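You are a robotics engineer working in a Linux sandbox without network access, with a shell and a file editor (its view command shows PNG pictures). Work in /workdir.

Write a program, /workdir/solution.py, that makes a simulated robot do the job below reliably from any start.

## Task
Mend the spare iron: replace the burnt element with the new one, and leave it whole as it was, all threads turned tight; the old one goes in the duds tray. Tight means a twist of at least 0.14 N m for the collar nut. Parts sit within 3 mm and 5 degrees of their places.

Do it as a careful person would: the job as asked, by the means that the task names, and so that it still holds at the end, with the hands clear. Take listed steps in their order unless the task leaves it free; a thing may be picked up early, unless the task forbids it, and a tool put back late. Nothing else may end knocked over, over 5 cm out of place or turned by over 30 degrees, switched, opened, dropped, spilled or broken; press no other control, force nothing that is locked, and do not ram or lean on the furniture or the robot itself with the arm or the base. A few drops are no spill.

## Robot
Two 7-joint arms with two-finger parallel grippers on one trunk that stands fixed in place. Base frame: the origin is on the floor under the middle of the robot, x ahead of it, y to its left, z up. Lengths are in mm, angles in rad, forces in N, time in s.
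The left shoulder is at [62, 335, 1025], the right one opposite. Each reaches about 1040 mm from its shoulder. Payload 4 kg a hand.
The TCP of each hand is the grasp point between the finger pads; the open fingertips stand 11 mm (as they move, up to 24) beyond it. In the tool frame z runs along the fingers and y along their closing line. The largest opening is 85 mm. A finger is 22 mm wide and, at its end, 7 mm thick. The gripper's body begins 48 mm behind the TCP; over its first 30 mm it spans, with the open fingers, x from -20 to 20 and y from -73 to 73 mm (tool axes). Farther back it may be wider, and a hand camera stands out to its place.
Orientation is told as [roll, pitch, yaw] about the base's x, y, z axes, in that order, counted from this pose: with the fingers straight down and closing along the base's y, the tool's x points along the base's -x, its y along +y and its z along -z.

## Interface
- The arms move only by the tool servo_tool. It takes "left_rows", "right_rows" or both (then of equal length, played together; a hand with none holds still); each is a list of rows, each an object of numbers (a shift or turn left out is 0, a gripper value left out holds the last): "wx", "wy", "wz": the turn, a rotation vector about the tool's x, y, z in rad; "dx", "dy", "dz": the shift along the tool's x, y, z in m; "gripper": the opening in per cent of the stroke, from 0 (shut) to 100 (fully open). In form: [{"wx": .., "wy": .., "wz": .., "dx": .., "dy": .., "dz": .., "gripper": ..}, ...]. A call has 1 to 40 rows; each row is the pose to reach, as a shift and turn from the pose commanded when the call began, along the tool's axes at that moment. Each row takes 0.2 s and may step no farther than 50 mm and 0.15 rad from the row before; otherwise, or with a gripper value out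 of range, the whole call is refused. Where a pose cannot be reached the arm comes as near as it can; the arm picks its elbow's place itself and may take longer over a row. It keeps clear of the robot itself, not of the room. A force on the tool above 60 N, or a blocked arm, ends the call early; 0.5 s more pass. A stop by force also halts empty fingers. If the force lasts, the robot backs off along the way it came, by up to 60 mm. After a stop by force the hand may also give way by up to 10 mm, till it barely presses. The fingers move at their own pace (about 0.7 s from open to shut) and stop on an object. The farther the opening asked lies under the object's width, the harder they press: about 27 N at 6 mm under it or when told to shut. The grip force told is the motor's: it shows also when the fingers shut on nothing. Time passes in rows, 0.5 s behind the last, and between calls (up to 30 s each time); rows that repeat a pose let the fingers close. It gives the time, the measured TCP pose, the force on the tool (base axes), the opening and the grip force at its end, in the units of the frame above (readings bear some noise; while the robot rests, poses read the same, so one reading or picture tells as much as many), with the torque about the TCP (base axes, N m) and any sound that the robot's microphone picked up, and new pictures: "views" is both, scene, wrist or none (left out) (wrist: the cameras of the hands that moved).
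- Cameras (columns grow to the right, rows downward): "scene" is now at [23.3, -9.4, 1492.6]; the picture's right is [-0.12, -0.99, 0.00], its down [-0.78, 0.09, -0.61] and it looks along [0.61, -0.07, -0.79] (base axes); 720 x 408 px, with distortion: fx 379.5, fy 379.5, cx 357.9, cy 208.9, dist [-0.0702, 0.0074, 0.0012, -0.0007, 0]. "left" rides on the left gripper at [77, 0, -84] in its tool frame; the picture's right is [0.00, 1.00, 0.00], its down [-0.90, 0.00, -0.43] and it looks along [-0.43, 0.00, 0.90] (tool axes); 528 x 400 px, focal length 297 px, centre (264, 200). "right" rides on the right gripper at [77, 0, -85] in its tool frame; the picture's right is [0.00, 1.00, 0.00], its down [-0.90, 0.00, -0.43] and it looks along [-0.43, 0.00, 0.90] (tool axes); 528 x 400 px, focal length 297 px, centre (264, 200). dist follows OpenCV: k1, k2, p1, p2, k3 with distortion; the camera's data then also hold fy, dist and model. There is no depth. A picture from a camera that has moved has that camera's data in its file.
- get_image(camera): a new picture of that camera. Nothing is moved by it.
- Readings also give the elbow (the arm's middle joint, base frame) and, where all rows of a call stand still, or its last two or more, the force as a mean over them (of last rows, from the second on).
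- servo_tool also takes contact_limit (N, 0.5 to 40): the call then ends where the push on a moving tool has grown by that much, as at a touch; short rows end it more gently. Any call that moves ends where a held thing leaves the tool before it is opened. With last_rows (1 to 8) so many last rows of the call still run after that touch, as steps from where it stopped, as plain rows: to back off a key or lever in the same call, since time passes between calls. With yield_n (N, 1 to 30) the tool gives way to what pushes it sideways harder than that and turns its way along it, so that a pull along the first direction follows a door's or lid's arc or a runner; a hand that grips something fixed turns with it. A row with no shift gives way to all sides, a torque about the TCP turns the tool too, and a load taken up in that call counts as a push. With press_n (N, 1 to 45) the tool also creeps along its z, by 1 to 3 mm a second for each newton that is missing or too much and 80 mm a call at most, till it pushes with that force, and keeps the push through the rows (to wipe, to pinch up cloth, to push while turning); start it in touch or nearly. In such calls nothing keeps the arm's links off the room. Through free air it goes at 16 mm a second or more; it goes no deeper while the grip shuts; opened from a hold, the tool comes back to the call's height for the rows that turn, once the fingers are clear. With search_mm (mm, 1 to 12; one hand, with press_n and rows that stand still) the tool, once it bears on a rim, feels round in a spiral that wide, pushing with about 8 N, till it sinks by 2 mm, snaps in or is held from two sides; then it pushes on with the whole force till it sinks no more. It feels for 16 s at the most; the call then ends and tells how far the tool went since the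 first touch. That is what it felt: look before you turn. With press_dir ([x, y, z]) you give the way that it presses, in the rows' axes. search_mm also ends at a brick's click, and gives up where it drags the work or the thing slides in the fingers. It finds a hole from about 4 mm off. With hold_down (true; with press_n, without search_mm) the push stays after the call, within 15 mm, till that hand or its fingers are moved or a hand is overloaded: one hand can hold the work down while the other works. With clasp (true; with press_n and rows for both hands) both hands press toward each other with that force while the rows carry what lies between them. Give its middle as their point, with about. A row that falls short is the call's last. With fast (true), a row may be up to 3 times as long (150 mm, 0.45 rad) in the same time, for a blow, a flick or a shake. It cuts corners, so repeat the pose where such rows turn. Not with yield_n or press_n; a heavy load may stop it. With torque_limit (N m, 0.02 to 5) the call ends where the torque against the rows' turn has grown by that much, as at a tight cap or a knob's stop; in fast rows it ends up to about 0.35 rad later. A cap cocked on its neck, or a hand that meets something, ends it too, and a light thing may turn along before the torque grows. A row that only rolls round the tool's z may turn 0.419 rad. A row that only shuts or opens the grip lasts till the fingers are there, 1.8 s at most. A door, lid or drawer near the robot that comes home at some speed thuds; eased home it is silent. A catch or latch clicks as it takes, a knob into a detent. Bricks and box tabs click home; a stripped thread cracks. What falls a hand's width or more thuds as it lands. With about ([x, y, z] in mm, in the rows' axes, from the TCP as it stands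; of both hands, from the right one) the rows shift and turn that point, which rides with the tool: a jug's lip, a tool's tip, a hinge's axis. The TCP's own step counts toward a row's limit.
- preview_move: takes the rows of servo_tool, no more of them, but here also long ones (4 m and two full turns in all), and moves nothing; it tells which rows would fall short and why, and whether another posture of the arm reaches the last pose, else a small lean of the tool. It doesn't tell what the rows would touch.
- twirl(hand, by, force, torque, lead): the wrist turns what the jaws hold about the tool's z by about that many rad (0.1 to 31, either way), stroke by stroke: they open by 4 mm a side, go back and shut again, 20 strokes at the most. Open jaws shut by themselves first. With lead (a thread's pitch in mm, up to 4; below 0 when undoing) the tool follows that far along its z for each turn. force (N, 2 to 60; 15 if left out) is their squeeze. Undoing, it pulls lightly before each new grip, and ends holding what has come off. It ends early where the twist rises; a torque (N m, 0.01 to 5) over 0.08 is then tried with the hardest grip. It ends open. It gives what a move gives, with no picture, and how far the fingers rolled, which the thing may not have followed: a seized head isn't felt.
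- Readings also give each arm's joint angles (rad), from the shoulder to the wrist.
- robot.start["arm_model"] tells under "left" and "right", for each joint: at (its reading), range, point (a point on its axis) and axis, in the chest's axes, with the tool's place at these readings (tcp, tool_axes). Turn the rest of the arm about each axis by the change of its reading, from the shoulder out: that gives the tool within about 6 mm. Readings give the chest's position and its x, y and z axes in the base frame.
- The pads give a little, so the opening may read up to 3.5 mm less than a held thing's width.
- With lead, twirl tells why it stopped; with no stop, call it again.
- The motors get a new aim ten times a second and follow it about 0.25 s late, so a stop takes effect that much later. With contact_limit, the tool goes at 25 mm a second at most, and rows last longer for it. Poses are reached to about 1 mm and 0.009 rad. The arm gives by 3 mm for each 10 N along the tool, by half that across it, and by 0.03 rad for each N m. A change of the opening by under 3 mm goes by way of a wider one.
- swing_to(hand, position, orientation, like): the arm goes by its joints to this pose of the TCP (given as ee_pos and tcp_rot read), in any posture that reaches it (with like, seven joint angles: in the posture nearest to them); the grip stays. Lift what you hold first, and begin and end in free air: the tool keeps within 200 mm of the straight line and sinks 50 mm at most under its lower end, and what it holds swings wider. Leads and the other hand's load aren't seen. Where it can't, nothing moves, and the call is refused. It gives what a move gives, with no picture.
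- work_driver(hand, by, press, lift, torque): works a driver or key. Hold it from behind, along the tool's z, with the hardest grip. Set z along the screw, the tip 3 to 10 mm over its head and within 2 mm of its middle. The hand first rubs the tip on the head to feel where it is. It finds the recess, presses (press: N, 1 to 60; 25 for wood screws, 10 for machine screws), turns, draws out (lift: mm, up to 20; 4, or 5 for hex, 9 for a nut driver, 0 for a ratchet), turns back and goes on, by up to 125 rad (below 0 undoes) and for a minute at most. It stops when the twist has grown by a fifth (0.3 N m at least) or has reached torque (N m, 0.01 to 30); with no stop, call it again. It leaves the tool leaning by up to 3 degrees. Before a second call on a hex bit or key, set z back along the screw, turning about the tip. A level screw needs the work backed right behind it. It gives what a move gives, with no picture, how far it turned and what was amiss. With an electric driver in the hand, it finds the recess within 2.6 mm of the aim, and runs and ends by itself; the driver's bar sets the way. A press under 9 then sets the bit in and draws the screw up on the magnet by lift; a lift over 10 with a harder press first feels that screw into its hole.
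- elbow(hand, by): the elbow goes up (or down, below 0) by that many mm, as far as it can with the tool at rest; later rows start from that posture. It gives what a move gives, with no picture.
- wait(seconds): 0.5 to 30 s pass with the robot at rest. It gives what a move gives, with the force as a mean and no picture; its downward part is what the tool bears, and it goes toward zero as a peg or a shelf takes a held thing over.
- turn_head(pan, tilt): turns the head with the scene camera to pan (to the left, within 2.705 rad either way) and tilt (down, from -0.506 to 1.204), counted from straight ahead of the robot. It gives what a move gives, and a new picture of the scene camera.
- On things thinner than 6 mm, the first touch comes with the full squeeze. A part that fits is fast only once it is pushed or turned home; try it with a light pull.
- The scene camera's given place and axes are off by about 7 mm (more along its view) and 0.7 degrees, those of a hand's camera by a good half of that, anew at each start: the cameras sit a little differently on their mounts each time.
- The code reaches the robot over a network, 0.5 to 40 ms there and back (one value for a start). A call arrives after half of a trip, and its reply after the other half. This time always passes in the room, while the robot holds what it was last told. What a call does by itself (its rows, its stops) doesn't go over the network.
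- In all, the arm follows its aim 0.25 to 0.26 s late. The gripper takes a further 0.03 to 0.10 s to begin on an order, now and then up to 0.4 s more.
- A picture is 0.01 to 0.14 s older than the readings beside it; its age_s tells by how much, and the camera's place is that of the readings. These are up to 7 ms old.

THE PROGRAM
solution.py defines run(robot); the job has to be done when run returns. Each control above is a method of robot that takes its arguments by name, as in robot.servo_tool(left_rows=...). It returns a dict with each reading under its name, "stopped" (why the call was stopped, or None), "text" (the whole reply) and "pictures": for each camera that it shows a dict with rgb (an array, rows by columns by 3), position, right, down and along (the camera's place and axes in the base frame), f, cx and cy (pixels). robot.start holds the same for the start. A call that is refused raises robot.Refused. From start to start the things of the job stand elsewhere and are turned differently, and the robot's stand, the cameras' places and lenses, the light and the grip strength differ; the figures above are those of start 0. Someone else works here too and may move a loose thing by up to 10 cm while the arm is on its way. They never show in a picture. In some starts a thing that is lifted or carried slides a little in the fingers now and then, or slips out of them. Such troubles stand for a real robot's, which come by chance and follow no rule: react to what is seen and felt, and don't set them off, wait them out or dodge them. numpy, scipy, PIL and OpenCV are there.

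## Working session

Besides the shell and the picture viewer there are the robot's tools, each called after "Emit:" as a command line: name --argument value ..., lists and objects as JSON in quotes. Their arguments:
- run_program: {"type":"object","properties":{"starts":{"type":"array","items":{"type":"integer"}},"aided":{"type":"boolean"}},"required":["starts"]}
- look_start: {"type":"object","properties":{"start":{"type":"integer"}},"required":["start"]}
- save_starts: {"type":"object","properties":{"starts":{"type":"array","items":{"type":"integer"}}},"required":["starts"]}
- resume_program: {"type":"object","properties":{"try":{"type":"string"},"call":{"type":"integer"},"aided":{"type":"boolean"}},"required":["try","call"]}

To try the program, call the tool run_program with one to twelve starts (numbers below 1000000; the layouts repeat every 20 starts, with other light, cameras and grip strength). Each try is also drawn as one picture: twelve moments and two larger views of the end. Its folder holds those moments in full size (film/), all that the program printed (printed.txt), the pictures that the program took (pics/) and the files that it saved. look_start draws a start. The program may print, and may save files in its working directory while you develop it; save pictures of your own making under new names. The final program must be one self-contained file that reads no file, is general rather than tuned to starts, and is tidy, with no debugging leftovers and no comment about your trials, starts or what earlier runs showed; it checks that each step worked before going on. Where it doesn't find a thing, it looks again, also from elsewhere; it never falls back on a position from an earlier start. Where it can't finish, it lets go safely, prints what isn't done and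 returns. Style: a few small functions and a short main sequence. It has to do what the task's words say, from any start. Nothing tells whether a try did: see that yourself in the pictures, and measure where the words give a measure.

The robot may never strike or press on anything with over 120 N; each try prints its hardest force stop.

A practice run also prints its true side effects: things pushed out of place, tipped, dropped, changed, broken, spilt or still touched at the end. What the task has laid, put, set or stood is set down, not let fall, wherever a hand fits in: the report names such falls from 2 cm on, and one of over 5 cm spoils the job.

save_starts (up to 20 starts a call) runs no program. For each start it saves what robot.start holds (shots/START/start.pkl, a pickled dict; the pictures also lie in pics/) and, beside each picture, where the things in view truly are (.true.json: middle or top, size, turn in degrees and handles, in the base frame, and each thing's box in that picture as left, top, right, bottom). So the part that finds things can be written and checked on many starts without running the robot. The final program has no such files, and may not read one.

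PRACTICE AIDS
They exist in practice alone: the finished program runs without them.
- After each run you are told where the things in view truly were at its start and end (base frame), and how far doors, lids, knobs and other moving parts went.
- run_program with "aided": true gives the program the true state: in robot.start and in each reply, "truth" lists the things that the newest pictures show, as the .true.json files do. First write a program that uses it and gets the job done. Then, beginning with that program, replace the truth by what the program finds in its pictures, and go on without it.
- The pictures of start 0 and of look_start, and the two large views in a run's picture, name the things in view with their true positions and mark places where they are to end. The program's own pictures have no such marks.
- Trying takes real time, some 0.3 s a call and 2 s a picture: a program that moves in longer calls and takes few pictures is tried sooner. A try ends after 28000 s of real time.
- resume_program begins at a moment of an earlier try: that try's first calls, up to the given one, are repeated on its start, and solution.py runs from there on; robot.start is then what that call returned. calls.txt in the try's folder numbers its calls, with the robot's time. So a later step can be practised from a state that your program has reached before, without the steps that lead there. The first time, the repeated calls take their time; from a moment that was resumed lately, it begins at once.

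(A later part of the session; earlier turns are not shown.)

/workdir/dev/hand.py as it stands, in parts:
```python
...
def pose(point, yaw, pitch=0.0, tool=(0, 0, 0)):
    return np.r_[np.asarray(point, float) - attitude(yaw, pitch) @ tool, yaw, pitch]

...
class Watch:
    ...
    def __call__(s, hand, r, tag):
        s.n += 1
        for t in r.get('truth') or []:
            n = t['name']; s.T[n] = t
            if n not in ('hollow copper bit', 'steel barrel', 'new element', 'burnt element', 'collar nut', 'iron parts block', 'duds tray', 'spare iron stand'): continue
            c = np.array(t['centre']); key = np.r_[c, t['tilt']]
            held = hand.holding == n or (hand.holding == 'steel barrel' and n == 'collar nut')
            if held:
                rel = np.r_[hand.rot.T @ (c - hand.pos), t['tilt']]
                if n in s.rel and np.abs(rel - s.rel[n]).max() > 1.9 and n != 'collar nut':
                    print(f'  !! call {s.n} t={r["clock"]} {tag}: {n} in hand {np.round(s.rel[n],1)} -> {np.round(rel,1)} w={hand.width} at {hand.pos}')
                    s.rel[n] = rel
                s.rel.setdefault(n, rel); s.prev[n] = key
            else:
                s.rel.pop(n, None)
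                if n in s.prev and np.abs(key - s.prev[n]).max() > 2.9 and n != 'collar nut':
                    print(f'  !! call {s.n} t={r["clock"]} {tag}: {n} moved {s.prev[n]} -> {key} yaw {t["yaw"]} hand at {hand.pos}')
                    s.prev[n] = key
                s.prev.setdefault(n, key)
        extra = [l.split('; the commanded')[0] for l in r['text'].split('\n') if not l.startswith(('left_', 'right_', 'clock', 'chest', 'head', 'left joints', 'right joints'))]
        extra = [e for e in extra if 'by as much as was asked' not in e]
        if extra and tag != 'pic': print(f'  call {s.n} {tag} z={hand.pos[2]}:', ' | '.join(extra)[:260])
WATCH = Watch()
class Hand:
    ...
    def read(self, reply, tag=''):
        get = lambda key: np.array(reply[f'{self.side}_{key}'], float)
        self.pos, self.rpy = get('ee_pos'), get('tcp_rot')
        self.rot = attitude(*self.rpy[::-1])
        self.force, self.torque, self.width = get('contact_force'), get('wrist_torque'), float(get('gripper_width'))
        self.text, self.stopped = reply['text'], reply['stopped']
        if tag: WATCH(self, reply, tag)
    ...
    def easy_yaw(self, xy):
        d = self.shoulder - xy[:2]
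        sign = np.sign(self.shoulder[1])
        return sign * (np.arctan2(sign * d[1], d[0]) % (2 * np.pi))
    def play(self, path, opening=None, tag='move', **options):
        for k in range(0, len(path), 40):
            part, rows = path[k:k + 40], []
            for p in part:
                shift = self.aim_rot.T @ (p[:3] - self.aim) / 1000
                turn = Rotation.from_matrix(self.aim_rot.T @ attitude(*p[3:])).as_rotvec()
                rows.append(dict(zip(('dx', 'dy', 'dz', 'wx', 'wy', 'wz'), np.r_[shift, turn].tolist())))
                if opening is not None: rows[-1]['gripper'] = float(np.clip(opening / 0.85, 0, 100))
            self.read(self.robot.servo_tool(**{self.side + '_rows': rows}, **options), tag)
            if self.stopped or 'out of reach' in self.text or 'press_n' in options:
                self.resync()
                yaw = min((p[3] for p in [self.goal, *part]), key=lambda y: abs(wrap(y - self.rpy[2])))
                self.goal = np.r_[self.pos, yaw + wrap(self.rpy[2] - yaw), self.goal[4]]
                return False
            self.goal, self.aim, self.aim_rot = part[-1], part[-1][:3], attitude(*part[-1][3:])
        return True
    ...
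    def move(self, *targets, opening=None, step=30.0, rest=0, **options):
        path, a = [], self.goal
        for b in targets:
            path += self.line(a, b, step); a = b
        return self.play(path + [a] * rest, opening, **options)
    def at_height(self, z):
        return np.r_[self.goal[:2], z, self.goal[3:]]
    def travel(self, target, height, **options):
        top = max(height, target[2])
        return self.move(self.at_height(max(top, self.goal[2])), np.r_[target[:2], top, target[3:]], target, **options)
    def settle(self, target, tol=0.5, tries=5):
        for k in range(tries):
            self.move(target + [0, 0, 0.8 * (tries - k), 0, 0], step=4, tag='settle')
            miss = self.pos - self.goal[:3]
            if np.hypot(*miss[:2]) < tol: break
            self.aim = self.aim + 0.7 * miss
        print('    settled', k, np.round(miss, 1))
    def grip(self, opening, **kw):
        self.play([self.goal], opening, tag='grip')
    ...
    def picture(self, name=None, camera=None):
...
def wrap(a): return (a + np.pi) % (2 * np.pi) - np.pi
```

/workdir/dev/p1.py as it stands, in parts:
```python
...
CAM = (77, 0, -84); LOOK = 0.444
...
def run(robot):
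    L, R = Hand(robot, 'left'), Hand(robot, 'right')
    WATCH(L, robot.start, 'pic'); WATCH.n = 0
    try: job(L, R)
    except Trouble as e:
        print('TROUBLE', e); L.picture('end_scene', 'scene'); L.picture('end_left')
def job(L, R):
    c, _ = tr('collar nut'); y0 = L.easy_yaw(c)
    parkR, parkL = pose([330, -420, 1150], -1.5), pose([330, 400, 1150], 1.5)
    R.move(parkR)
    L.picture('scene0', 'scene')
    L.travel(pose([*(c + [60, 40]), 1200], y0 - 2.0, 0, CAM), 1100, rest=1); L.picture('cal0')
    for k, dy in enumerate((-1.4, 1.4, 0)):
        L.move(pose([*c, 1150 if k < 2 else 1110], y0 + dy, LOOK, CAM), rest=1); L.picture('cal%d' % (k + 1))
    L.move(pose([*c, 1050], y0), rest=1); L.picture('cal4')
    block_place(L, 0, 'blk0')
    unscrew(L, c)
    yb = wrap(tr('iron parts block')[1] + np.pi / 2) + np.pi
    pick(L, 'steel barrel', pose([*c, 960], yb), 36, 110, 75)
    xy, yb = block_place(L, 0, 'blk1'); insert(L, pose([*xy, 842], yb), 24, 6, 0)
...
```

```bash
cd /workdir; D=$(ls -d runs/* | tail -1); head -c 3000 $D/printed.txt
```

```text
  call 3 move z=1124.2: left hand out of reach, approached as far as the arm can: row 12 (row 12: joint 6 at its end (1 is at the shoulder); short by 30.0 mm and 0.052 rad)
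unscrewed after 7
    settled 1 [-0.1  0.1  0.3]
picked steel barrel 17.7 [ 0.8 -0.1  0.4]
    settled 4 [ 0.2 -0.2  0.5]
    felt [0.6 0.3 0.6]
inserted steel barrel [ 0.7 -0.4  0.6]
    settled 1 [ 0.2  0.  -0.8]
picked hollow copper bit 11.9 [-1.   0.  -0.1]
  call 76 lift z=1022.0: heard: pop
    settled 1 [-0.3 -0.2  0.3]
    felt [ 1.4  0.  17.6]
  call 85 search z=831.6: the left tool went since the first touch: [-3.1, 1.8, -18.0] | stopped in row 3 (left hand): it sank and bears again, or is held from two sides
    felt [-0.7  1.4 -0.4]
inserted hollow copper bit [-0.3  1.2 -0.4]
    settled 4 [-0.5  0.1 -0.1]
picked burnt element 6.6 [-0.2 -0.2 -0.5]
  !! call 103 t=189.4 move: burnt element in hand [-9.1 -0.4 21.6  0. ] -> [-8.9  0.4 22.  34. ] w=6.6 at [ 456.9 -189.9  953.3]
  !! call 105 t=190.9 move: burnt element in hand [-8.9  0.4 22.  34. ] -> [-9.5  0.2 21.5 68. ] w=6.6 at [ 529.8 -160.3  861.1]
tray touch [ 531.1 -158.8  815.6]
  !! call 107 t=196.2 grip: burnt element moved [ 515. -165.  799.   68.] -> [ 522. -163.  790.   95.] yaw -65.0 hand at [ 530.2 -158.7  815.9]
  call 110 move z=1057.7: right hand out of reach, approached as far as the arm can: row 4 (row 4: joint 6 at its end (1 is at the shoulder); short by 5.0 mm and 0.017 rad)
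    settled 3 [-0.3 -0.3  0.6]
picked new element 6.3 [-0.3 -0.2  0.3]
    settled 1 [-0.2  0.1  0. ]
    felt [-1.9  0.  10.6]
  call 129 search z=955.2: the left tool went since the first touch: [0.1, -0.3, -0.7] | heard: snap | stopped in row 3 (left hand): it sank and bears again, or is held from two sides
    felt [-0.5 -0.1  0.2]
inserted new element [-0.6 -0.1  0.2]
    settled 4 [-0.8 -0.7 -0.7]
picked hollow copper bit 12.0 [ 0.3 -0.2  0.8]
    settled 4 [ 0.6 -1.   0. ]
    felt [ 0.5 -0.2  0.9]
inserted hollow copper bit [ 0.2 -0.4  0.9]
    settled 0 [ 0.  -0.3  0.4]
picked steel barrel 17.5 [ 0.1 -0.5  1.2]
    settled 4 [0.2 0.4 0.1]
    felt [-0.6  0.4  1.4]
inserted steel barrel [-0.6  0.3  1.4]
  call 180 move z=1052.2: left hand out of reach, approached as far as the arm can: row 8 (row 8: the arm would meet the other arm; short by 1.0 mm and 0.122 rad)
Traceback (most recent call last):
  File "solution.py", line 184, in run
    try: job(L, R)
         ~~~^^^^^^
  File "solution.py", line 218, in job
    screw(L, c)
    ~~~~~^^^^^^
  File "solution.py", line 134, in screw
    L.travel(nut_pose(c, 940, b), 1050, opening=50); L.move(nut_pose(c, z, b), step=5, contact_limit=5)
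                                                     ~~~~~~^^^^^^^^^^^^^^^^^^^^^^^^^^^^^^^^^^^^^^^^^^^^
  File "solution.
```

```bash
cd /workdir
python3 - <<'EOF'
s=open('dev/hand.py').read()
s=s.replace("self.goal = np.r_[self.pos, yaw + wrap(self.rpy[2] - yaw), self.goal[4]]","self.goal = np.r_[self.pos, yaw + wrap(self.rpy[2] - yaw), self.rpy[1] if 'out of reach' in self.text else self.goal[4]]")
s=s.replace("rel = np.r_[hand.rot.T @ (c - hand.pos), t['tilt']]","rel = np.r_[hand.rot.T @ (c - hand.pos), t['tilt'] * (hand.side == 'left')]")
s=s.replace("        print('    settled', k, np.round(miss, 1))\n","")
s=s.replace(" | stopped in row 3 (left hand): it sank and bears again, or is held from two sides","")
s=s.replace("' | '.join(extra)[:260])","' | '.join(extra).replace('stopped in row 3 (left hand): it sank and bears again, or is held from two sides', 'sank').replace('the left tool went since the first touch', 'went')[:260])")
open('dev/hand.py','w').write(s)
s=open('dev/p1.py').read()
s=s.replace("pose([330, -420, 1150], -1.5), pose([330, 400, 1150], 1.5)","pose([300, -580, 1100], -1.8), pose([300, 580, 1100], 1.8)")
s=s.replace("pose([*(c + [60, 40]), 1200], y0 - 2.0, 0, CAM), 1100","pose([*c, 1050], y0 - 1.4), 1070")
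s=s.replace("print('TROUBLE', e);","print('TROUBLE', e); L.play([L.goal]*10);")
open('dev/p1.py','w').write(s)
EOF
cat dev/hand.py dev/p1.py > solution.py
```

```text
(no output)
```

Emit:
run_program --starts '[1,3,5,8,10,11,12,15,17,18]' --aided true

```text
start 1: the program ran to its end; ended at 373 s after 207 calls; force stops 0; side effects: none; picture: runs/012_start1/film.png
truly, at the start (base frame, mm): hollow copper bit middle [450.0, -5.0, 964.0], turned -90.0 degrees; steel barrel middle [450.0, -5.0, 945.0], turned -90.0 degrees; new element middle [345.0, 94.0, 819.0], turned -85.0 degrees; collar nut middle [450.0, -5.0, 913.0], turned -90.0 degrees; duds top [456.0, -151.0, 784.0], turned -96.0 degrees; iron parts block middle [424.0, 101.0, 797.0], turned -85.0 degrees; spare iron stand middle [450.0, -5.0, 847.0], turned -90.0 degrees; duds tray middle [456.0, -151.0, 792.0], turned -96.0 degrees
truly, at the end (base frame, mm): hollow copper bit middle [450.0, -5.0, 963.0], turned -91.0 degrees; steel barrel middle [450.0, -5.0, 945.0], turned -91.0 degrees; collar nut middle [450.0, -5.0, 913.0], turned -47.0 degrees; burnt element middle [462.0, -151.0, 790.0], turned -91.0 degrees; duds top [456.0, -151.0, 784.0], turned -96.0 degrees; scrap tray middle [605.0, -600.0, 791.0], turned -90.0 degrees
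truly, parts that move: parts scale tare button slides from 0 (shut) to 2 (open) mm: -0 at the start, -0 to -0 on the way, -0 at the end; left table drawer slides from 0 (shut) to 320 (open) mm: 0 at the start, 0 to 0 on the way, 0 at the end
unscrewed after 7
picked steel barrel 17.5 [-0.1 -0.1  0.1]
    felt [-0.4  0.2  0.1]
inserted steel barrel [-0.5  0.3  0.1]
picked hollow copper bit 11.8 [-1.  -0.5 -0.5]
    felt [-0.1 -0.7 -0.7]
inserted hollow copper bit [-0.2 -0.6 -0.7]
picked burnt element 6.3 [-0.5 -0.5  0.5]
  call 96 lift z=1001.3: heard: pop
tray touch [ 473.6 -151.8  817.1]
  !! call 102 t=188.4 grip: burnt element moved [ 455. -150.  800.   68.] -> [ 462. -151.  790.   95.] yaw -91.0 hand at [ 473.3 -151.3  817.2]
picked new element 6.3 [0.4 0.3 0.2]
    felt [ 0.5 -0.1  8. ]
  call 123 search z=955.2: went: [0.7, 0.2, -0.8] | heard: snap | sank
    felt [ 0.8 -0.1  0.2]
inserted new element [0.6 0.  0.2]
picked hollow copper bit 12.0 [-0.1  0.6  0.4]
    felt [-0.1  0.4  0.8]
  call 147 home z=962.5: heard: pop
inserted hollow copper bit [ 0.4 -0.3  0.5]
picked steel barrel 18.0 [ 0.5 -0.2  0. ]
    felt [ 0.1 -0.2  0. ]
inserted steel barrel [ 0.1 -0.2 -0.1]
  call 195 stroke z=925.0: stopped in row 18 (left hand): the torque grew by the amount asked
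torque stop at 3.0276097758501654
[np.float64(0.1), np.float64(0.19), np.float64(0.18), np.float64(0.4), np.float64(0.3), np.float64(0.36), np.float64(0.19), np.float64(0.21)]
DONE

start 3: the program ran to its end; ended at 389 s after 219 calls; force stops 0; side effects: none; picture: runs/012_start3/film.png
truly, at the start (base frame, mm): hollow copper bit middle [400.0, -105.0, 964.0], turned -90.0 degrees; steel barrel middle [400.0, -105.0, 945.0], turned -90.0 degrees; new element middle [300.0, 40.0, 819.0], turned -81.0 degrees; collar nut middle [400.0, -105.0, 913.0], turned -90.0 degrees; duds top [408.0, -260.0, 784.0], turned -77.0 degrees; duds tray middle [408.0, -260.0, 792.0], turned -77.0 degrees; iron parts block middle [379.0, 53.0, 797.0], turned -81.0 degrees; spare iron stand middle [400.0, -105.0, 847.0], turned -90.0 degrees; bench rag middle [673.0, -66.0, 783.0], its own corners [[507.0, 103.0, 784.0], [505.0, -220.0, 783.0], [828.0, -229.0, 784.0], [830.0, 95.0, 783.0]], 100% lying open; parts scale tare button middle [536.0, -400.0, 799.0], slid to -0.0 (shut 0.0, open 2.0); lid middle [870.0, -185.0, 990.0], turned -90.0 degrees; parts scale middle [622.0, -345.0, 789.0], turned -90.0 degrees
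truly, at the end (base frame, mm): hollow copper bit middle [400.0, -105.0, 963.0], turned -92.0 degrees; steel barrel middle [400.0, -105.0, 945.0], turned -91.0 degrees; collar nut middle [400.0, -105.0, 913.0], turned -47.0 degrees; burnt element middle [415.0, -258.0, 790.0], turned -74.0 degrees; duds top [408.0, -260.0, 784.0], turned -77.0 degrees; scrap tray middle [555.0, -700.0, 791.0], turned -90.0 degrees; parts scale tare button middle [536.0, -400.0, 799.0], slid to -0.0 (shut 0.0, open 2.0); solid-core lead middle [580.0, -564.0, 782.0], turned 4.0 degrees; solid-core lead middle [580.0, -542.0, 782.0], turned -1.0 degrees; solid-core lead middle [580.0, -520.0, 782.0], turned -6.0 degrees; flux brush middle [584.0, -464.0, 784.0], turned 3.0 degrees
truly, parts that move: parts scale tare button slides from 0 (shut) to 2 (open) mm: -0 at the start, -0 to -0 on the way, -0 at the end
unscrewed after 7
picked steel barrel 17.5 [ 0.1  0.2 -0.4]
    felt [ 0.3  0.  -0.3]
inserted steel barrel [ 0.   0.1 -0.3]
picked hollow copper bit 11.7 [-0.1  0.6 -0.5]
  call 72 lift z=1022.2: heard: pop
    felt [-1.1  1.  -0.7]
inserted hollow copper bit [-0.6  0.1 -0.5]
  call 96 grip z=960.6: heard: snap
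picked burnt element 6.3 [-0.4 -0.4  0.1]
  call 97 lift z=1000.6: heard: pop
tray touch [ 426.  -255.5  816.8]
  !! call 103 t=190.4 grip: burnt element moved [ 408. -260.  800.   68.] -> [ 415. -258.  790.   95.] yaw -74.0 hand at [ 426.  -255.5  816.8]
picked new element 6.3 [-1.5 -0.1 -0.7]
    felt [-0.5 -0.7  8.3]
  call 128 search z=954.4: went: [-0.5, 0.3, -0.8] | heard: snap | sank
    felt [-1.3 -0.1 -0.6]
inserted new element [-1.3 -0.1 -0.7]
picked hollow copper bit 11.3 [-0.4 -0.   0.2]
  call 150 feel z=962.2: heard: pop
    felt [ 0.  -0.4  0.2]
inserted hollow copper bit [-0.1 -0.7  0.2]
picked steel barrel 17.6 [ 0.4 -0.2 -1.1]
    felt [-0.7 -2.1 11.1]
  call 173 search z=971.2: went: [0.4, 0.8, 0.0] | heard: snap | sank
    felt [-0.6 -1.4 11.2]
  call 175 search z=959.2: went: [1.8, 0.7, -12.0] | heard: pop | sank
    felt [ 1.2 -0.4 -0.8]
inserted steel barrel [ 1.2 -0.4 -0.8]
  call 207 stroke z=926.2: stopped in row 16 (left hand): the torque grew by the amount asked
torque stop at 2.9946327686647107
[np.float64(0.17), np.float64(0.24), np.float64(0.43), np.float64(0.42), np.float64(0.36), np.float64(0.35), np.float64(0.39), np.float64(0.26)]
DONE

start 5: the program ran to its end; ended at 387 s after 213 calls; force stops 0; side effects: none; picture: runs/012_start5/film.png
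truly, at the start (base frame, mm): hollow copper bit middle [500.0, -55.0, 964.0], turned -90.0 degrees; steel barrel middle [500.0, -55.0, 945.0], turned -90.0 degrees; new element middle [414.0, 63.0, 819.0], turned -93.0 degrees; collar nut middle [500.0, -55.0, 913.0], turned -90.0 degrees; duds top [492.0, -204.0, 784.0], turned -114.0 degrees; iron parts block middle [494.0, 59.0, 797.0], turned -93.0 degrees; spare iron stand middle [500.0, -55.0, 847.0], turned -90.0 degrees; duds tray middle [492.0, -204.0, 792.0], turned -114.0 degrees; parts scale tare button middle [636.0, -350.0, 799.0], slid to -0.0 (shut 0.0, open 2.0)
truly, at the end (base frame, mm): hollow copper bit middle [500.0, -55.0, 963.0], turned -89.0 degrees; steel barrel middle [499.0, -55.0, 945.0], turned -89.0 degrees; collar nut middle [500.0, -55.0, 913.0], turned -46.0 degrees; burnt element middle [497.0, -204.0, 790.0], turned -111.0 degrees; duds top [492.0, -204.0, 784.0], turned -114.0 degrees
truly, parts that move: parts scale tare button slides from 0 (shut) to 2 (open) mm: -0 at the start, -0 to -0 on the way, -0 at the end; left table drawer slides from 0 (shut) to 320 (open) mm: 0 at the start, 0 to 0 on the way, 0 at the end
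unscrewed after 7
picked steel barrel 17.7 [0.4 0.  0.2]
  call 57 lift z=1070.1: heard: pop
    felt [0.1 0.1 0.5]
inserted steel barrel [-0.1  0.3  0.5]
  call 74 grip z=961.8: heard: snap
picked hollow copper bit 12.0 [ 0.2 -0.2 -0.2]
  call 75 lift z=1021.6: heard: pop
    felt [ 0.8 -1.3 -0.4]
inserted hollow copper bit [ 0.8 -0.9 -0.4]
  call 98 grip z=961.5: heard: snap
picked burnt element 6.2 [0.4 0.2 1. ]
  call 99 lift z=1000.8: heard: pop
tray touch [ 508.6 -209.4  816.2]
  !! call 105 t=190.3 grip: burnt element moved [ 491. -201.  799.   68.] -> [ 497. -204.  790.   95.] yaw -111.0 hand at [ 508.4 -210.3  816.1]
picked new element 6.4 [-0.3 -0.3  0.8]
  call 127 feel z=955.8: heard: snap
    felt [-0.4 -0.1  0.8]
inserted new element [-0.4 -0.2  0.8]
picked hollow copper bit 11.7 [-0.  -0.5 -0.1]
    felt [0.3 0.4 0. ]
inserted hollow copper bit [0.3 0.4 0. ]
picked steel barrel 17.4 [-0.4  0.4 -0.4]
    felt [ 1.1 -0.8 11.3]
  !! call 169 t=281.9 search: steel barrel in hand [-0.   0.1 14.4  0. ] -> [-0.4  0.2 14.9  2. ] w=17.4 at [499.1 -53.5 959.9]
  call 169 search z=959.9: went: [-1.5, 1.7, 0.3] | heard: pop | sank
    felt [-1.2  1.1 -0.1]
  !! call 171 t=284.6 home: steel barrel in hand [-0.4  0.2 14.9  2. ] -> [-0.4 -0.5 14.8  0. ] w=17.4 at [499.3 -54.4 959.8]
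inserted steel barrel [-0.7  0.6 -0.2]
  call 201 stroke z=924.4: stopped in row 16 (left hand): the torque grew by the amount asked
torque stop at 2.9964261397682086
[np.float64(0.15), np.float64(0.21), np.float64(0.13), np.float64(0.18), np.float64(0.17), np.float64(0.3), np.float64(0.36), np.float64(0.45)]
DONE

start 8: the program ran to its end; ended at 387 s after 216 calls; force stops 0; side effects: none; picture: runs/012_start8/film.png
truly, at the start (base frame, mm): hollow copper bit middle [550.0, 45.0, 964.0], turned -90.0 degrees; steel barrel middle [550.0, 45.0, 945.0], turned -90.0 degrees; new element middle [449.0, 160.0, 819.0], turned -92.0 degrees; collar nut middle [550.0, 45.0, 913.0], turned -90.0 degrees; duds top [503.0, -118.0, 784.0], turned -108.0 degrees; iron parts block middle [529.0, 156.0, 797.0], turned -92.0 degrees; spare iron stand middle [550.0, 45.0, 847.0], turned -90.0 degrees; duds tray middle [503.0, -118.0, 792.0], turned -108.0 degrees
truly, at the end (base frame, mm): hollow copper bit middle [550.0, 45.0, 964.0], turned -90.0 degrees; steel barrel middle [550.0, 45.0, 945.0], turned -90.0 degrees; collar nut middle [550.0, 45.0, 913.0], turned -55.0 degrees; burnt element middle [510.0, -119.0, 790.0], turned -102.0 degrees; duds top [503.0, -118.0, 784.0], turned -108.0 degrees
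truly, parts that move: parts scale tare button slides from 0 (shut) to 2 (open) mm: -0 at the start, -0 to -0 on the way, -0 at the end
unscrewed after 7
picked steel barrel 17.6 [ 0.6  0.3 -0.8]
  call 57 lift z=1069.9: heard: pop
    felt [-0.4 -0.4 -0.5]
inserted steel barrel [ 0.5 -0.7 -0.4]
picked hollow copper bit 12.0 [0.5 0.3 1.1]
    felt [ 0.9 -0.1  1.1]
inserted hollow copper bit [ 0.7 -0.3  1.1]
  call 97 grip z=960.0: heard: snap
picked burnt element 6.7 [ 0.6  0.1 -0.5]
  call 98 lift z=1000.8: heard: pop
tray touch [ 521.2 -123.5  814.3]
  !! call 104 t=192.6 grip: burnt element moved [ 504. -118.  798.   71.] -> [ 510. -119.  790.   95.] yaw -102.0 hand at [ 521.6 -123.6  815.5]
picked new element 6.3 [1. 0. 1.]
    felt [ 0.3 -1.1  4. ]
  call 129 search z=956.1: went: [0.3, 0.7, -0.8] | heard: snap | sank
    felt [ 0.4 -0.1  1.1]
inserted new element [ 0.5 -0.2  1.1]
picked hollow copper bit 12.1 [-0.4 -0.1 -0.1]
    felt [-0.7 -0.4 -0.3]
inserted hollow copper bit [-1.1  0.1  0. ]
picked steel barrel 17.9 [-1.1  0.   0. ]
    felt [-1.7  0.5  0.1]
inserted steel barrel [-1.5  0.7  0. ]
  call 204 stroke z=924.9: stopped in row 16 (left hand): the torque grew by the amount asked
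torque stop at 2.9942460417092627
[np.float64(0.15), np.float64(0.23), np.float64(0.37), np.float64(0.38), np.float64(0.29), np.float64(0.27), np.float64(0.35), np.float64(0.28)]
DONE

start 10: the program ran to its end; ended at 377 s after 208 calls; force stops 0; side effects: none; picture: runs/012_start10/film.png
truly, at the start (base frame, mm): hollow copper bit middle [450.0, -105.0, 964.0], turned -90.0 degrees; steel barrel middle [450.0, -105.0, 945.0], turned -90.0 degrees; new element middle [362.0, 63.0, 819.0], turned -91.0 degrees; collar nut middle [450.0, -105.0, 913.0], turned -90.0 degrees; duds top [415.0, -273.0, 784.0], turned -91.0 degrees; duds tray middle [415.0, -273.0, 792.0], turned -91.0 degrees; parts scale tare button middle [586.0, -400.0, 799.0], slid to -0.0 (shut 0.0, open 2.0); iron parts block middle [442.0, 61.0, 797.0], turned -91.0 degrees; spare iron stand middle [450.0, -105.0, 847.0], turned -90.0 degrees; flux brush middle [634.0, -464.0, 784.0], turned 3.0 degrees; parts scale middle [672.0, -345.0, 789.0], turned -90.0 degrees; solid-core lead middle [630.0, -520.0, 782.0], turned -6.0 degrees; solid-core lead middle [630.0, -542.0, 782.0], turned -1.0 degrees
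truly, at the end (base frame, mm): hollow copper bit middle [450.0, -105.0, 964.0], turned -91.0 degrees; steel barrel middle [450.0, -106.0, 945.0], turned -90.0 degrees; collar nut middle [450.0, -105.0, 913.0], turned -48.0 degrees; burnt element middle [424.0, -273.0, 790.0], turned -89.0 degrees; duds top [415.0, -273.0, 784.0], turned -91.0 degrees
truly, parts that move: parts scale tare button slides from 0 (shut) to 2 (open) mm: -0 at the start, -0 to -0 on the way, -0 at the end; left table drawer slides from 0 (shut) to 320 (open) mm: 0 at the start, 0 to 0 on the way, 0 at the end
unscrewed after 7
picked steel barrel 18.0 [-0.2 -0.2  0.7]
    felt [ 0.5 -0.3  0.6]
inserted steel barrel [ 0.4 -0.2  0.6]
picked hollow copper bit 12.0 [-0.8 -0.5 -0.3]
  call 75 lift z=1022.1: heard: pop
    felt [ 0.7  0.3 -0.3]
inserted hollow copper bit [ 0.4  0.4 -0.3]
  call 97 grip z=960.0: heard: snap
picked burnt element 6.5 [ 0.8  0.3 -0.5]
  call 98 lift z=1000.1: heard: pop
tray touch [ 435.3 -272.8  815. ]
  !! call 104 t=191.3 grip: burnt element moved [ 417. -273.  799.   68.] -> [ 424. -273.  790.   95.] yaw -89.0 hand at [ 435.3 -272.8  815. ]
picked new element 6.3 [ 0.3 -0.1  0.2]
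  call 126 feel z=955.4: heard: snap
    felt [ 0.4 -0.2  0.4]
inserted new element [ 0.2 -0.2  0.4]
picked hollow copper bit 11.9 [0.2 0.4 0.2]
    felt [-0.2 -0.5  0.4]
inserted hollow copper bit [-0.4 -0.2  0.4]
picked steel barrel 17.5 [0.  0.  0.8]
    felt [-0.4  0.   0.8]
inserted steel barrel [ 0.1 -0.4  0.8]
  call 196 stroke z=924.6: stopped in row 16 (left hand): the torque grew by the amount asked
torque stop at 2.9820026009604095
[np.float64(0.23), np.float64(0.25), np.float64(0.21), np.float64(0.21), np.float64(0.26), np.float64(0.31), np.float64(0.35), np.float64(0.53)]
DONE

start 11: the program ran to its end; ended at 375 s after 209 calls; force stops 0; side effects: none; picture: runs/012_start11/film.png
truly, at the start (base frame, mm): steel barrel middle [550.0, 95.0, 945.0], turned -90.0 degrees; new element middle [446.0, 263.0, 819.0], turned -97.0 degrees; collar nut middle [550.0, 95.0, 913.0], turned -90.0 degrees; duds top [499.0, -52.0, 784.0], turned -84.0 degrees; iron parts block middle [526.0, 253.0, 797.0], turned -97.0 degrees; spare iron stand middle [550.0, 95.0, 847.0], turned -90.0 degrees; duds tray middle [499.0, -52.0, 792.0], turned -84.0 degrees
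truly, at the end (base frame, mm): hollow copper bit middle [550.0, 95.0, 964.0], turned -89.0 degrees; steel barrel middle [550.0, 95.0, 945.0], turned -88.0 degrees; collar nut middle [550.0, 95.0, 913.0], turned -52.0 degrees; burnt element middle [507.0, -53.0, 790.0], turned -78.0 degrees; duds top [499.0, -52.0, 784.0], turned -84.0 degrees; duds tray middle [499.0, -52.0, 792.0], turned -84.0 degrees; spare iron stand middle [550.0, 95.0, 847.0], turned -90.0 degrees; parts scale tare button middle [686.0, -200.0, 799.0], slid to -0.0 (shut 0.0, open 2.0); parts scale middle [772.0, -145.0, 789.0], turned -90.0 degrees; flux brush middle [734.0, -264.0, 784.0], turned 3.0 degrees; iron parts block middle [526.0, 252.0, 797.0], turned -97.0 degrees; solid-core lead middle [730.0, -320.0, 782.0], turned -6.0 degrees; bench rag middle [823.0, 134.0, 783.0], its own corners [[657.0, 303.0, 784.0], [655.0, -20.0, 783.0], [978.0, -29.0, 784.0], [981.0, 295.0, 783.0]], 100% lying open; solid-core lead middle [730.0, -342.0, 782.0], turned -1.0 degrees
truly, parts that move: parts scale tare button slides from 0 (shut) to 2 (open) mm: -0 at the start, -0 to -0 on the way, -0 at the end; left table drawer slides from 0 (shut) to 320 (open) mm: 0 at the start, 0 to 0 on the way, 0 at the end
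unscrewed after 7
picked steel barrel 17.3 [ 0.2 -0.4  1.3]
    felt [0.3 0.  1.2]
inserted steel barrel [0.3 0.1 1.2]
picked hollow copper bit 12.0 [-0.1  0.  -0.6]
  call 73 lift z=1022.5: heard: pop
    felt [-0.5  0.1 -0.8]
inserted hollow copper bit [-0.1  0.1 -0.7]
  call 93 grip z=959.7: heard: snap
picked burnt element 6.3 [ 0.1 -0.4 -0.8]
  call 94 lift z=1000.6: heard: pop
tray touch [517.4 -50.8 816.2]
  !! call 100 t=187.0 grip: burnt element moved [500. -53. 800.  68.] -> [507. -53. 790.  95.] yaw -78.0 hand at [517.3 -50.9 816.4]
  call 103 move z=1033.2: right hand out of reach, approached as far as the arm can: row 3 (row 3: joint 6 at its end (1 is at the shoulder); short by 7.0 mm and 0.0 rad)
picked new element 6.1 [-0.6  0.1  0.5]
  call 123 feel z=955.6: heard: snap
    felt [-0.7  0.2  0.6]
inserted new element [-0.9  0.2  0.5]
picked hollow copper bit 12.0 [-0.5 -0.1 -0.3]
    felt [-0.8  0.1 -0.2]
inserted hollow copper bit [-0.9  0.2 -0.2]
picked steel barrel 17.6 [ 0.6 -1.1  0.2]
    felt [ 0.5 -0.1  0.1]
inserted steel barrel [0.6 0.  0.1]
  call 197 stroke z=924.0: stopped in row 16 (left hand): the torque grew by the amount asked
torque stop at 2.993310395533182
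[np.float64(0.14), np.float64(0.22), np.float64(0.11), np.float64(0.26), np.float64(0.29), np.float64(0.23), np.float64(0.33), np.float64(0.26)]
DONE

start 12: the program ran to its end; ended at 410 s after 218 calls; force stops 0; side effects: none; picture: runs/012_start12/film.png
truly, at the start (base frame, mm): hollow copper bit middle [450.0, 95.0, 964.0], turned -90.0 degrees; steel barrel middle [450.0, 95.0, 945.0], turned -90.0 degrees; new element middle [359.0, 239.0, 819.0], turned -86.0 degrees; collar nut middle [450.0, 95.0, 913.0], turned -90.0 degrees; duds top [422.0, -68.0, 784.0], turned -101.0 degrees; duds tray middle [422.0, -68.0, 792.0], turned -101.0 degrees; spare iron stand middle [450.0, 95.0, 847.0], turned -90.0 degrees; iron parts block middle [439.0, 245.0, 797.0], turned -86.0 degrees; parts scale tare button middle [586.0, -200.0, 799.0], slid to -0.0 (shut 0.0, open 2.0); parts scale middle [672.0, -145.0, 789.0], turned -90.0 degrees
truly, at the end (base frame, mm): hollow copper bit middle [449.0, 95.0, 963.0], turned -90.0 degrees; steel barrel middle [449.0, 95.0, 945.0], turned -89.0 degrees; collar nut middle [450.0, 95.0, 913.0], turned -46.0 degrees; burnt element middle [429.0, -69.0, 790.0], turned -96.0 degrees; duds top [422.0, -68.0, 784.0], turned -101.0 degrees; scrap tray middle [605.0, -500.0, 791.0], turned -90.0 degrees
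truly, parts that move: parts scale tare button slides from 0 (shut) to 2 (open) mm: -0 at the start, -0 to -0 on the way, -0 at the end; left table drawer slides from 0 (shut) to 320 (open) mm: 0 at the start, 0 to 0 on the way, 0 at the end
unscrewed after 7
picked steel barrel 17.4 [0.  0.2 0.1]
    felt [1.4 0.  0. ]
inserted steel barrel [ 1.2 -0.3  0. ]
picked hollow copper bit 12.0 [-0.3 -0.4  0.1]
  call 82 lift z=1021.1: heard: pop
    felt [-0.5 -0.2  0.1]
inserted hollow copper bit [-0.4 -0.3  0.1]
  call 104 grip z=960.8: heard: snap
picked burnt element 6.4 [ 0.3 -0.   0.3]
  call 105 lift z=1001.7: heard: pop
tray touch [440.8 -70.8 815.9]
  !! call 111 t=203.0 grip: burnt element moved [422. -67. 799.  68.] -> [429. -69. 790.  95.] yaw -96.0 hand at [440.2 -70.8 815.1]
picked new element 6.3 [-0.3  0.4 -0.1]
  call 133 feel z=954.8: heard: snap
    felt [ 0.  -0.2 -0.2]
inserted new element [ 0.  -0.2 -0.2]
picked hollow copper bit 12.2 [ 0.5 -0.5  0.8]
    felt [ 0.1 -0.5  0.8]
inserted hollow copper bit [ 0.  -0.5  0.8]
picked steel barrel 17.5 [-0.3  0.7  0.5]
    felt [-0.3 -0.3 11.4]
  !! call 174 t=306.1 search: steel barrel in hand [ 0.1  0.6 14.8  0. ] -> [ 0.6 -0.1 15.6  2. ] w=17.5 at [447.1  96.1 960.6]
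  call 174 search z=960.6: went: [-1.8, 1.5, 0.2] | heard: pop
  !! call 175 t=307.2 feel: steel barrel in hand [ 0.6 -0.1 15.6  2. ] -> [ 0.5  0.5 15.2  0. ] w=17.5 at [448.3  95.5 960.2]
    felt [-1.7  0.5  0.2]
inserted steel barrel [-1.5  0.3  0.2]
  call 206 stroke z=924.1: stopped in row 15 (left hand): the torque grew by the amount asked
torque stop at 2.955609175449388
[np.float64(0.21), np.float64(0.16), np.float64(0.19), np.float64(0.31), np.float64(0.5), np.float64(0.58), np.float64(0.49), np.float64(0.55)]
DONE

start 15: the program ran to its end; ended at 375 s after 212 calls; force stops 0; side effects: none; picture: runs/012_start15/film.png
truly, at the start (base frame, mm): hollow copper bit middle [550.0, -5.0, 964.0], turned -90.0 degrees; steel barrel middle [550.0, -5.0, 945.0], turned -90.0 degrees; new element middle [475.0, 108.0, 819.0], turned -90.0 degrees; collar nut middle [550.0, -5.0, 913.0], turned -90.0 degrees; duds top [560.0, -149.0, 784.0], turned -99.0 degrees; spare iron stand middle [550.0, -5.0, 847.0], turned -90.0 degrees; iron parts block middle [555.0, 108.0, 797.0], turned -90.0 degrees
truly, at the end (base frame, mm): hollow copper bit middle [550.0, -6.0, 964.0], turned -92.0 degrees; steel barrel middle [550.0, -5.0, 945.0], turned -89.0 degrees; collar nut middle [550.0, -5.0, 913.0], turned -60.0 degrees; burnt element middle [566.0, -149.0, 790.0], turned -93.0 degrees; duds top [560.0, -149.0, 784.0], turned -99.0 degrees; duds tray middle [560.0, -149.0, 792.0], turned -99.0 degrees; spare iron stand middle [550.0, -5.0, 847.0], turned -90.0 degrees; parts scale middle [772.0, -245.0, 789.0], turned -90.0 degrees; iron parts block middle [555.0, 107.0, 797.0], turned -90.0 degrees; flux brush middle [734.0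, -364.0, 784.0], turned 3.0 degrees; bench rag middle [823.0, 34.0, 783.0], its own corners [[657.0, 203.0, 784.0], [655.0, -120.0, 783.0], [978.0, -129.0, 784.0], [981.0, 195.0, 783.0]], 100% lying open; solid-core lead middle [730.0, -442.0, 782.0], turned -1.0 degrees; solid-core lead middle [730.0, -464.0, 782.0], turned 4.0 degrees; lid middle [1020.0, -85.0, 990.0], turned -90.0 degrees
truly, parts that move: parts scale tare button slides from 0 (shut) to 2 (open) mm: -0 at the start, -0 to -0 on the way, -0 at the end; left table drawer slides from 0 (shut) to 320 (open) mm: 0 at the start, 0 to 0 on the way, 0 at the end
unscrewed after 7
picked steel barrel 17.7 [ 0.2  0.6 -0.3]
    felt [ 1.1 -1.2  0. ]
inserted steel barrel [ 1.  -1.2 -0.1]
picked hollow copper bit 12.3 [0.4 0.2 0.6]
  call 78 lift z=1023.1: heard: pop
    felt [ 0.2 -0.8  0.4]
inserted hollow copper bit [ 0.2 -0.4  0.4]
  call 98 grip z=960.5: heard: snap
picked burnt element 6.2 [-0.5 -0.4  0. ]
  call 99 lift z=1000.3: heard: pop
tray touch [ 576.5 -152.8  816.6]
  !! call 105 t=189.9 grip: burnt element moved [ 559. -150.  799.   68.] -> [ 566. -149.  790.   95.] yaw -93.0 hand at [ 577.6 -152.9  816.8]
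  call 108 move z=1023.3: right hand out of reach, approached as far as the arm can: row 3 (row 3: joint 6 at its end (1 is at the shoulder); short by 17.0 mm and 0.0 rad)
picked new element 6.0 [-0.5  0.3  0.2]
  call 128 feel z=955.4: heard: snap
    felt [ 0.  -0.3  0.4]
inserted new element [ 0.  -0.2  0.4]
picked hollow copper bit 12.1 [1.1 0.6 1.1]
  call 147 feel z=1006.9: heard: pop
    felt [-0.8 -0.2 44.9]
  call 148 search z=963.1: went: [1.3, 0.0, -43.9] | heard: snap | sank
    felt [ 0.5 -0.2  1.1]
inserted hollow copper bit [ 0.7 -0.4  1.1]
picked steel barrel 17.4 [-0.2 -0.2 -0.5]
    felt [ 0.3 -0.8 -0.5]
inserted steel barrel [ 0.1  0.  -0.6]
  call 200 stroke z=924.5: stopped in row 17 (left hand): the torque grew by the amount asked
torque stop at 3.0031058483697457
[np.float64(0.24), np.float64(0.25), np.float64(0.19), np.float64(0.13), np.float64(0.18), np.float64(0.24), np.float64(0.28), np.float64(0.21)]
DONE

start 17: the program ran to its end; ended at 412 s after 214 calls; force stops 0; side effects: none; picture: runs/012_start17/film.png
truly, at the start (base frame, mm): hollow copper bit middle [400.0, 95.0, 964.0], turned -90.0 degrees; steel barrel middle [400.0, 95.0, 945.0], turned -90.0 degrees; new element middle [325.0, 191.0, 819.0], turned -88.0 degrees; collar nut middle [400.0, 95.0, 913.0], turned -90.0 degrees; duds top [365.0, -41.0, 784.0], turned -111.0 degrees; spare iron stand middle [400.0, 95.0, 847.0], turned -90.0 degrees; duds tray middle [365.0, -41.0, 792.0], turned -111.0 degrees; parts scale tare button middle [536.0, -200.0, 799.0], slid to -0.0 (shut 0.0, open 2.0); parts scale middle [622.0, -145.0, 789.0], turned -90.0 degrees; iron parts block middle [405.0, 193.0, 797.0], turned -88.0 degrees; lid middle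 [870.0, 15.0, 990.0], turned -90.0 degrees
truly, at the end (base frame, mm): hollow copper bit middle [399.0, 95.0, 965.0], turned -76.0 degrees; steel barrel middle [399.0, 94.0, 945.0], turned -89.0 degrees; collar nut middle [400.0, 95.0, 913.0], turned -66.0 degrees; burnt element middle [373.0, -45.0, 790.0], turned -106.0 degrees; duds top [365.0, -41.0, 784.0], turned -111.0 degrees; scrap tray middle [555.0, -500.0, 791.0], turned -90.0 degrees
truly, parts that move: parts scale tare button slides from 0 (shut) to 2 (open) mm: -0 at the start, -0 to -0 on the way, -0 at the end
unscrewed after 7
picked steel barrel 17.5 [ 0.3  0.4 -0.1]
    felt [ 0.8  0.5 -0.3]
inserted steel barrel [ 0.8  0.4 -0.3]
picked hollow copper bit 12.0 [-0.3  0.4  0.1]
  call 78 lift z=1022.1: heard: pop
    felt [-0.9  0.5  0.2]
inserted hollow copper bit [-0.7  0.6  0.2]
  call 96 grip z=959.2: heard: snap
picked burnt element 6.4 [-0.8 -0.7 -1.3]
  call 97 lift z=999.6: heard: pop
tray touch [381.9 -48.5 817.3]
  !! call 103 t=195.8 grip: burnt element moved [366. -42. 800.  67.] -> [373. -45. 790.  95.] yaw -106.0 hand at [381.9 -48.5 817.2]
picked new element 6.3 [-0.5  0.8 -0.2]
  call 121 feel z=955.0: heard: snap
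    felt [-0.2 -0.1  0. ]
inserted new element [-0.2 -0.2 -0.1]
picked hollow copper bit 11.7 [ 0.4  0.5 -0.6]
  call 139 feel z=961.4: heard: pop
    felt [ 0.3 -0.2 -0.6]
inserted hollow copper bit [-0.1 -0.2 -0.6]
picked steel barrel 17.8 [-1.1  0.2  0. ]
  call 157 feel z=971.9: heard: snap
    felt [-0.4  0.3 11.9]
  !! call 158 t=292.6 search: steel barrel in hand [ 2.   0.1 15.3  0. ] -> [ 0.6  0.4 14.2  2. ] w=17.8 at [397.   94.2 959.2]
  call 158 search z=959.2: went: [-2.3, -0.6, -0.8] | heard: pop
    felt [-2.7 -0.7 -0.8]
  !! call 160 t=295.5 home: steel barrel in hand [ 0.6  0.4 14.2  2. ] -> [ 0.9  0.5 13.7  0. ] w=17.8 at [398.   94.5 958.7]
inserted steel barrel [-2.  -0.5 -1.3]
  call 190 stroke z=925.3: stopped in row 15 (left hand): the torque grew by the amount asked
torque stop at 2.973356109899816
[np.float64(0.23), np.float64(0.24), np.float64(0.18), np.float64(0.09), np.float64(0.08), np.float64(0.07), np.float64(0.22), np.float64(0.17)]
  call 202 stroke z=924.6: stopped in row 2 (left hand): the torque grew by the amount asked
torque stop at 2.974623319947956
[np.float64(0.06), np.float64(0.21), np.float64(0.22), np.float64(0.3), np.float64(0.35), np.float64(0.29), np.float64(0.22), np.float64(0.27)]
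DONE

start 18: the program ran to its end; ended at 382 s after 203 calls; force stops 0; side effects: none; picture: runs/012_start18/film.png
truly, at the start (base frame, mm): hollow copper bit middle [350.0, -5.0, 964.0], turned -90.0 degrees; steel barrel middle [350.0, -5.0, 945.0], turned -90.0 degrees; new element middle [275.0, 99.0, 819.0], turned -78.0 degrees; collar nut middle [350.0, -5.0, 913.0], turned -90.0 degrees; duds top [321.0, -172.0, 784.0], turned -120.0 degrees; iron parts block middle [354.0, 116.0, 797.0], turned -78.0 degrees; spare iron stand middle [350.0, -5.0, 847.0], turned -90.0 degrees; duds tray middle [321.0, -172.0, 792.0], turned -120.0 degrees; parts scale tare button middle [486.0, -300.0, 799.0], slid to -0.0 (shut 0.0, open 2.0)
truly, at the end (base frame, mm): hollow copper bit middle [350.0, -5.0, 963.0], turned -92.0 degrees; steel barrel middle [350.0, -4.0, 945.0], turned -92.0 degrees; collar nut middle [350.0, -5.0, 913.0], turned -45.0 degrees; burnt element middle [327.0, -176.0, 790.0], turned -114.0 degrees; duds top [321.0, -172.0, 784.0], turned -120.0 degrees; scrap tray middle [505.0, -600.0, 791.0], turned -90.0 degrees; solid-core lead middle [530.0, -464.0, 782.0], turned 4.0 degrees; solid-core lead middle [530.0, -442.0, 782.0], turned -1.0 degrees; solid-core lead middle [530.0, -420.0, 782.0], turned -6.0 degrees; test key middle [625.0, -592.0, 816.0], slid to -0.0 (shut 0.0, open 2.0); left table drawer middle [403.0, -540.0, 671.0], slid to 0.0 (shut 0.0, open 320.0); flux brush middle [534.0, -364.0, 784.0], turned 3.0 degrees
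truly, parts that move: parts scale tare button slides from 0 (shut) to 2 (open) mm: -0 at the start, -0 to -0 on the way, -0 at the end; test key slides from 0 (shut) to 2 (open) mm: -0 at the start, -0 to -0 on the way, -0 at the end; left table drawer slides from 0 (shut) to 320 (open) mm: 0 at the start, 0 to 0 on the way, 0 at the end
unscrewed after 7
picked steel barrel 17.2 [ 0.1 -0.7 -0.4]
    felt [-0.3  1.  -0.5]
inserted steel barrel [ 0.   0.5 -0.5]
picked hollow copper bit 11.7 [-0.1 -0.2  0. ]
  call 76 lift z=1023.0: heard: pop
    felt [ 0.5 -0.5  0.1]
inserted hollow copper bit [ 0.5 -0.6  0.1]
  call 94 grip z=959.6: heard: snap
picked burnt element 6.4 [ 0.3  0.4 -0.9]
  call 95 lift z=999.7: heard: pop
tray touch [ 336.6 -181.2  815.5]
  !! call 101 t=197.9 grip: burnt element moved [ 321. -172.  800.   68.] -> [ 327. -176.  790.   95.] yaw -114.0 hand at [ 336.7 -181.2  815.4]
picked new element 6.4 [ 0.2 -0.1  0.7]
  call 123 feel z=955.8: heard: snap
    felt [-0.1 -0.1  0.8]
inserted new element [0.  0.1 0.8]
picked hollow copper bit 11.9 [-0.2  0.   0.1]
  call 140 feel z=962.1: heard: pop
    felt [-0.2  0.1  0.1]
inserted hollow copper bit [-0.4  0.   0.1]
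picked steel barrel 17.1 [-0.2 -0.2 -1.1]
    felt [-0.2  0.6 -1.3]
inserted steel barrel [-0.2  0.6 -1.3]
  call 191 stroke z=925.4: stopped in row 15 (left hand): the torque grew by the amount asked
torque stop at 2.974857415875584
[np.float64(0.06), np.float64(0.19), np.float64(0.19), np.float64(0.22), np.float64(0.2), np.float64(0.22), np.float64(0.26), np.float64(0.18)]
DONE
```

```bash
cd /workdir
cat > dev/e10.py <<'EOF'
def run(robot):
    L = Hand(robot, 'left')
    c = np.array([450., -5]); y0 = L.easy_yaw(c)
    L.travel(pose([*c, 975], y0), 1070, opening=50)
    L.settle(pose([*c, 957], y0))
    for k in range(9):
        L.move(L.at_height(L.goal[2] - 1), rest=2, tag='press'); print(L.pos, L.force, [t['centre'] for t in WATCH.T.values() if 'bit' in t['name']])
    L.move(L.at_height(975), step=3, tag='up')
    L.picture()
    print([(t['name'], t['centre'], t['tilt']) for t in WATCH.T.values() if 'bit' in t['name'] or 'elem' in t['name']])
EOF
cat dev/hand.py dev/e10.py > solution.py
```

```text
(no output)
```

Emit:
resume_program --try "012_start1" --call 206 --aided true

```text
start 1: the program ran to its end; ended at 387 s after 15 calls; force stops 0; side effects: none; picture: runs/013_start1/film.png
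truly, at the start (base frame, mm): hollow copper bit middle [450.0, -5.0, 964.0], turned -90.0 degrees; steel barrel middle [450.0, -5.0, 945.0], turned -90.0 degrees; new element middle [345.0, 94.0, 819.0], turned -85.0 degrees; collar nut middle [450.0, -5.0, 913.0], turned -90.0 degrees; duds top [456.0, -151.0, 784.0], turned -96.0 degrees; iron parts block middle [424.0, 101.0, 797.0], turned -85.0 degrees; spare iron stand middle [450.0, -5.0, 847.0], turned -90.0 degrees; duds tray middle [456.0, -151.0, 792.0], turned -96.0 degrees
truly, at the end (base frame, mm): hollow copper bit middle [450.0, -5.0, 964.0], turned -91.0 degrees; steel barrel middle [450.0, -5.0, 945.0], turned -91.0 degrees; collar nut middle [450.0, -5.0, 913.0], turned -46.0 degrees; burnt element middle [462.0, -151.0, 790.0], turned -91.0 degrees; duds top [456.0, -151.0, 784.0], turned -96.0 degrees; spare iron stand middle [450.0, -5.0, 847.0], turned -90.0 degrees; iron parts block middle [424.0, 101.0, 797.0], turned -85.0 degrees; duds tray middle [456.0, -151.0, 792.0], turned -96.0 degrees; bench rag middle [723.0, 34.0, 783.0], its own corners [[557.0, 203.0, 784.0], [555.0, -120.0, 783.0], [878.0, -129.0, 784.0], [880.0, 195.0, 783.0]], 100% lying open; parts scale middle [672.0, -245.0, 789.0], turned -90.0 degrees; scrap tray middle [605.0, -600.0, 791.0], turned -90.0 degrees; flux brush middle [634.0, -364.0, 784.0], turned 3.0 degrees
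truly, parts that move: parts scale tare button slides from 0 (shut) to 2 (open) mm: -0 at the start, -0 to -0 on the way, -0 at the end; left table drawer slides from 0 (shut) to 320 (open) mm: 0 at the start, 0 to 0 on the way, 0 at the end
[450.1  -4.9 958.4] [-0.2  0.2 -0.3] [[450.0, -5.0, 963.0]]
[450.4  -5.9 957.5] [ 0.4  0.7 -0.6] [[450.0, -5.0, 963.0]]
[450.3  -5.9 957.6] [-0.6  0.7  1.5] [[450.0, -5.0, 963.0]]
[450.4  -4.9 956.5] [0.1 0.  0.5] [[450.0, -5.0, 963.0]]
[450.6  -5.2 955.3] [-0.3  0.  -0.2] [[450.0, -5.0, 963.0]]
[450.4  -5.4 954.1] [ 0.1  0.  -1.1] [[450.0, -5.0, 963.0]]
[450.3  -5.3 953.2] [ 0.2 -0.5  0.5] [[450.0, -5.0, 963.0]]
  call 12 press z=952.8: heard: snap
[450.4  -5.4 952.8] [-0.7 -0.4  1.5] [[450.0, -5.0, 964.0]]
[450.5  -5.6 952.8] [0.7 0.4 4.2] [[450.0, -5.0, 964.0]]
[('hollow copper bit', [450.0, -5.0, 964.0], 0), ('new element', [450.0, -5.0, 937.0], 0), ('burnt element', [462.0, -151.0, 790.0], 95)]
```

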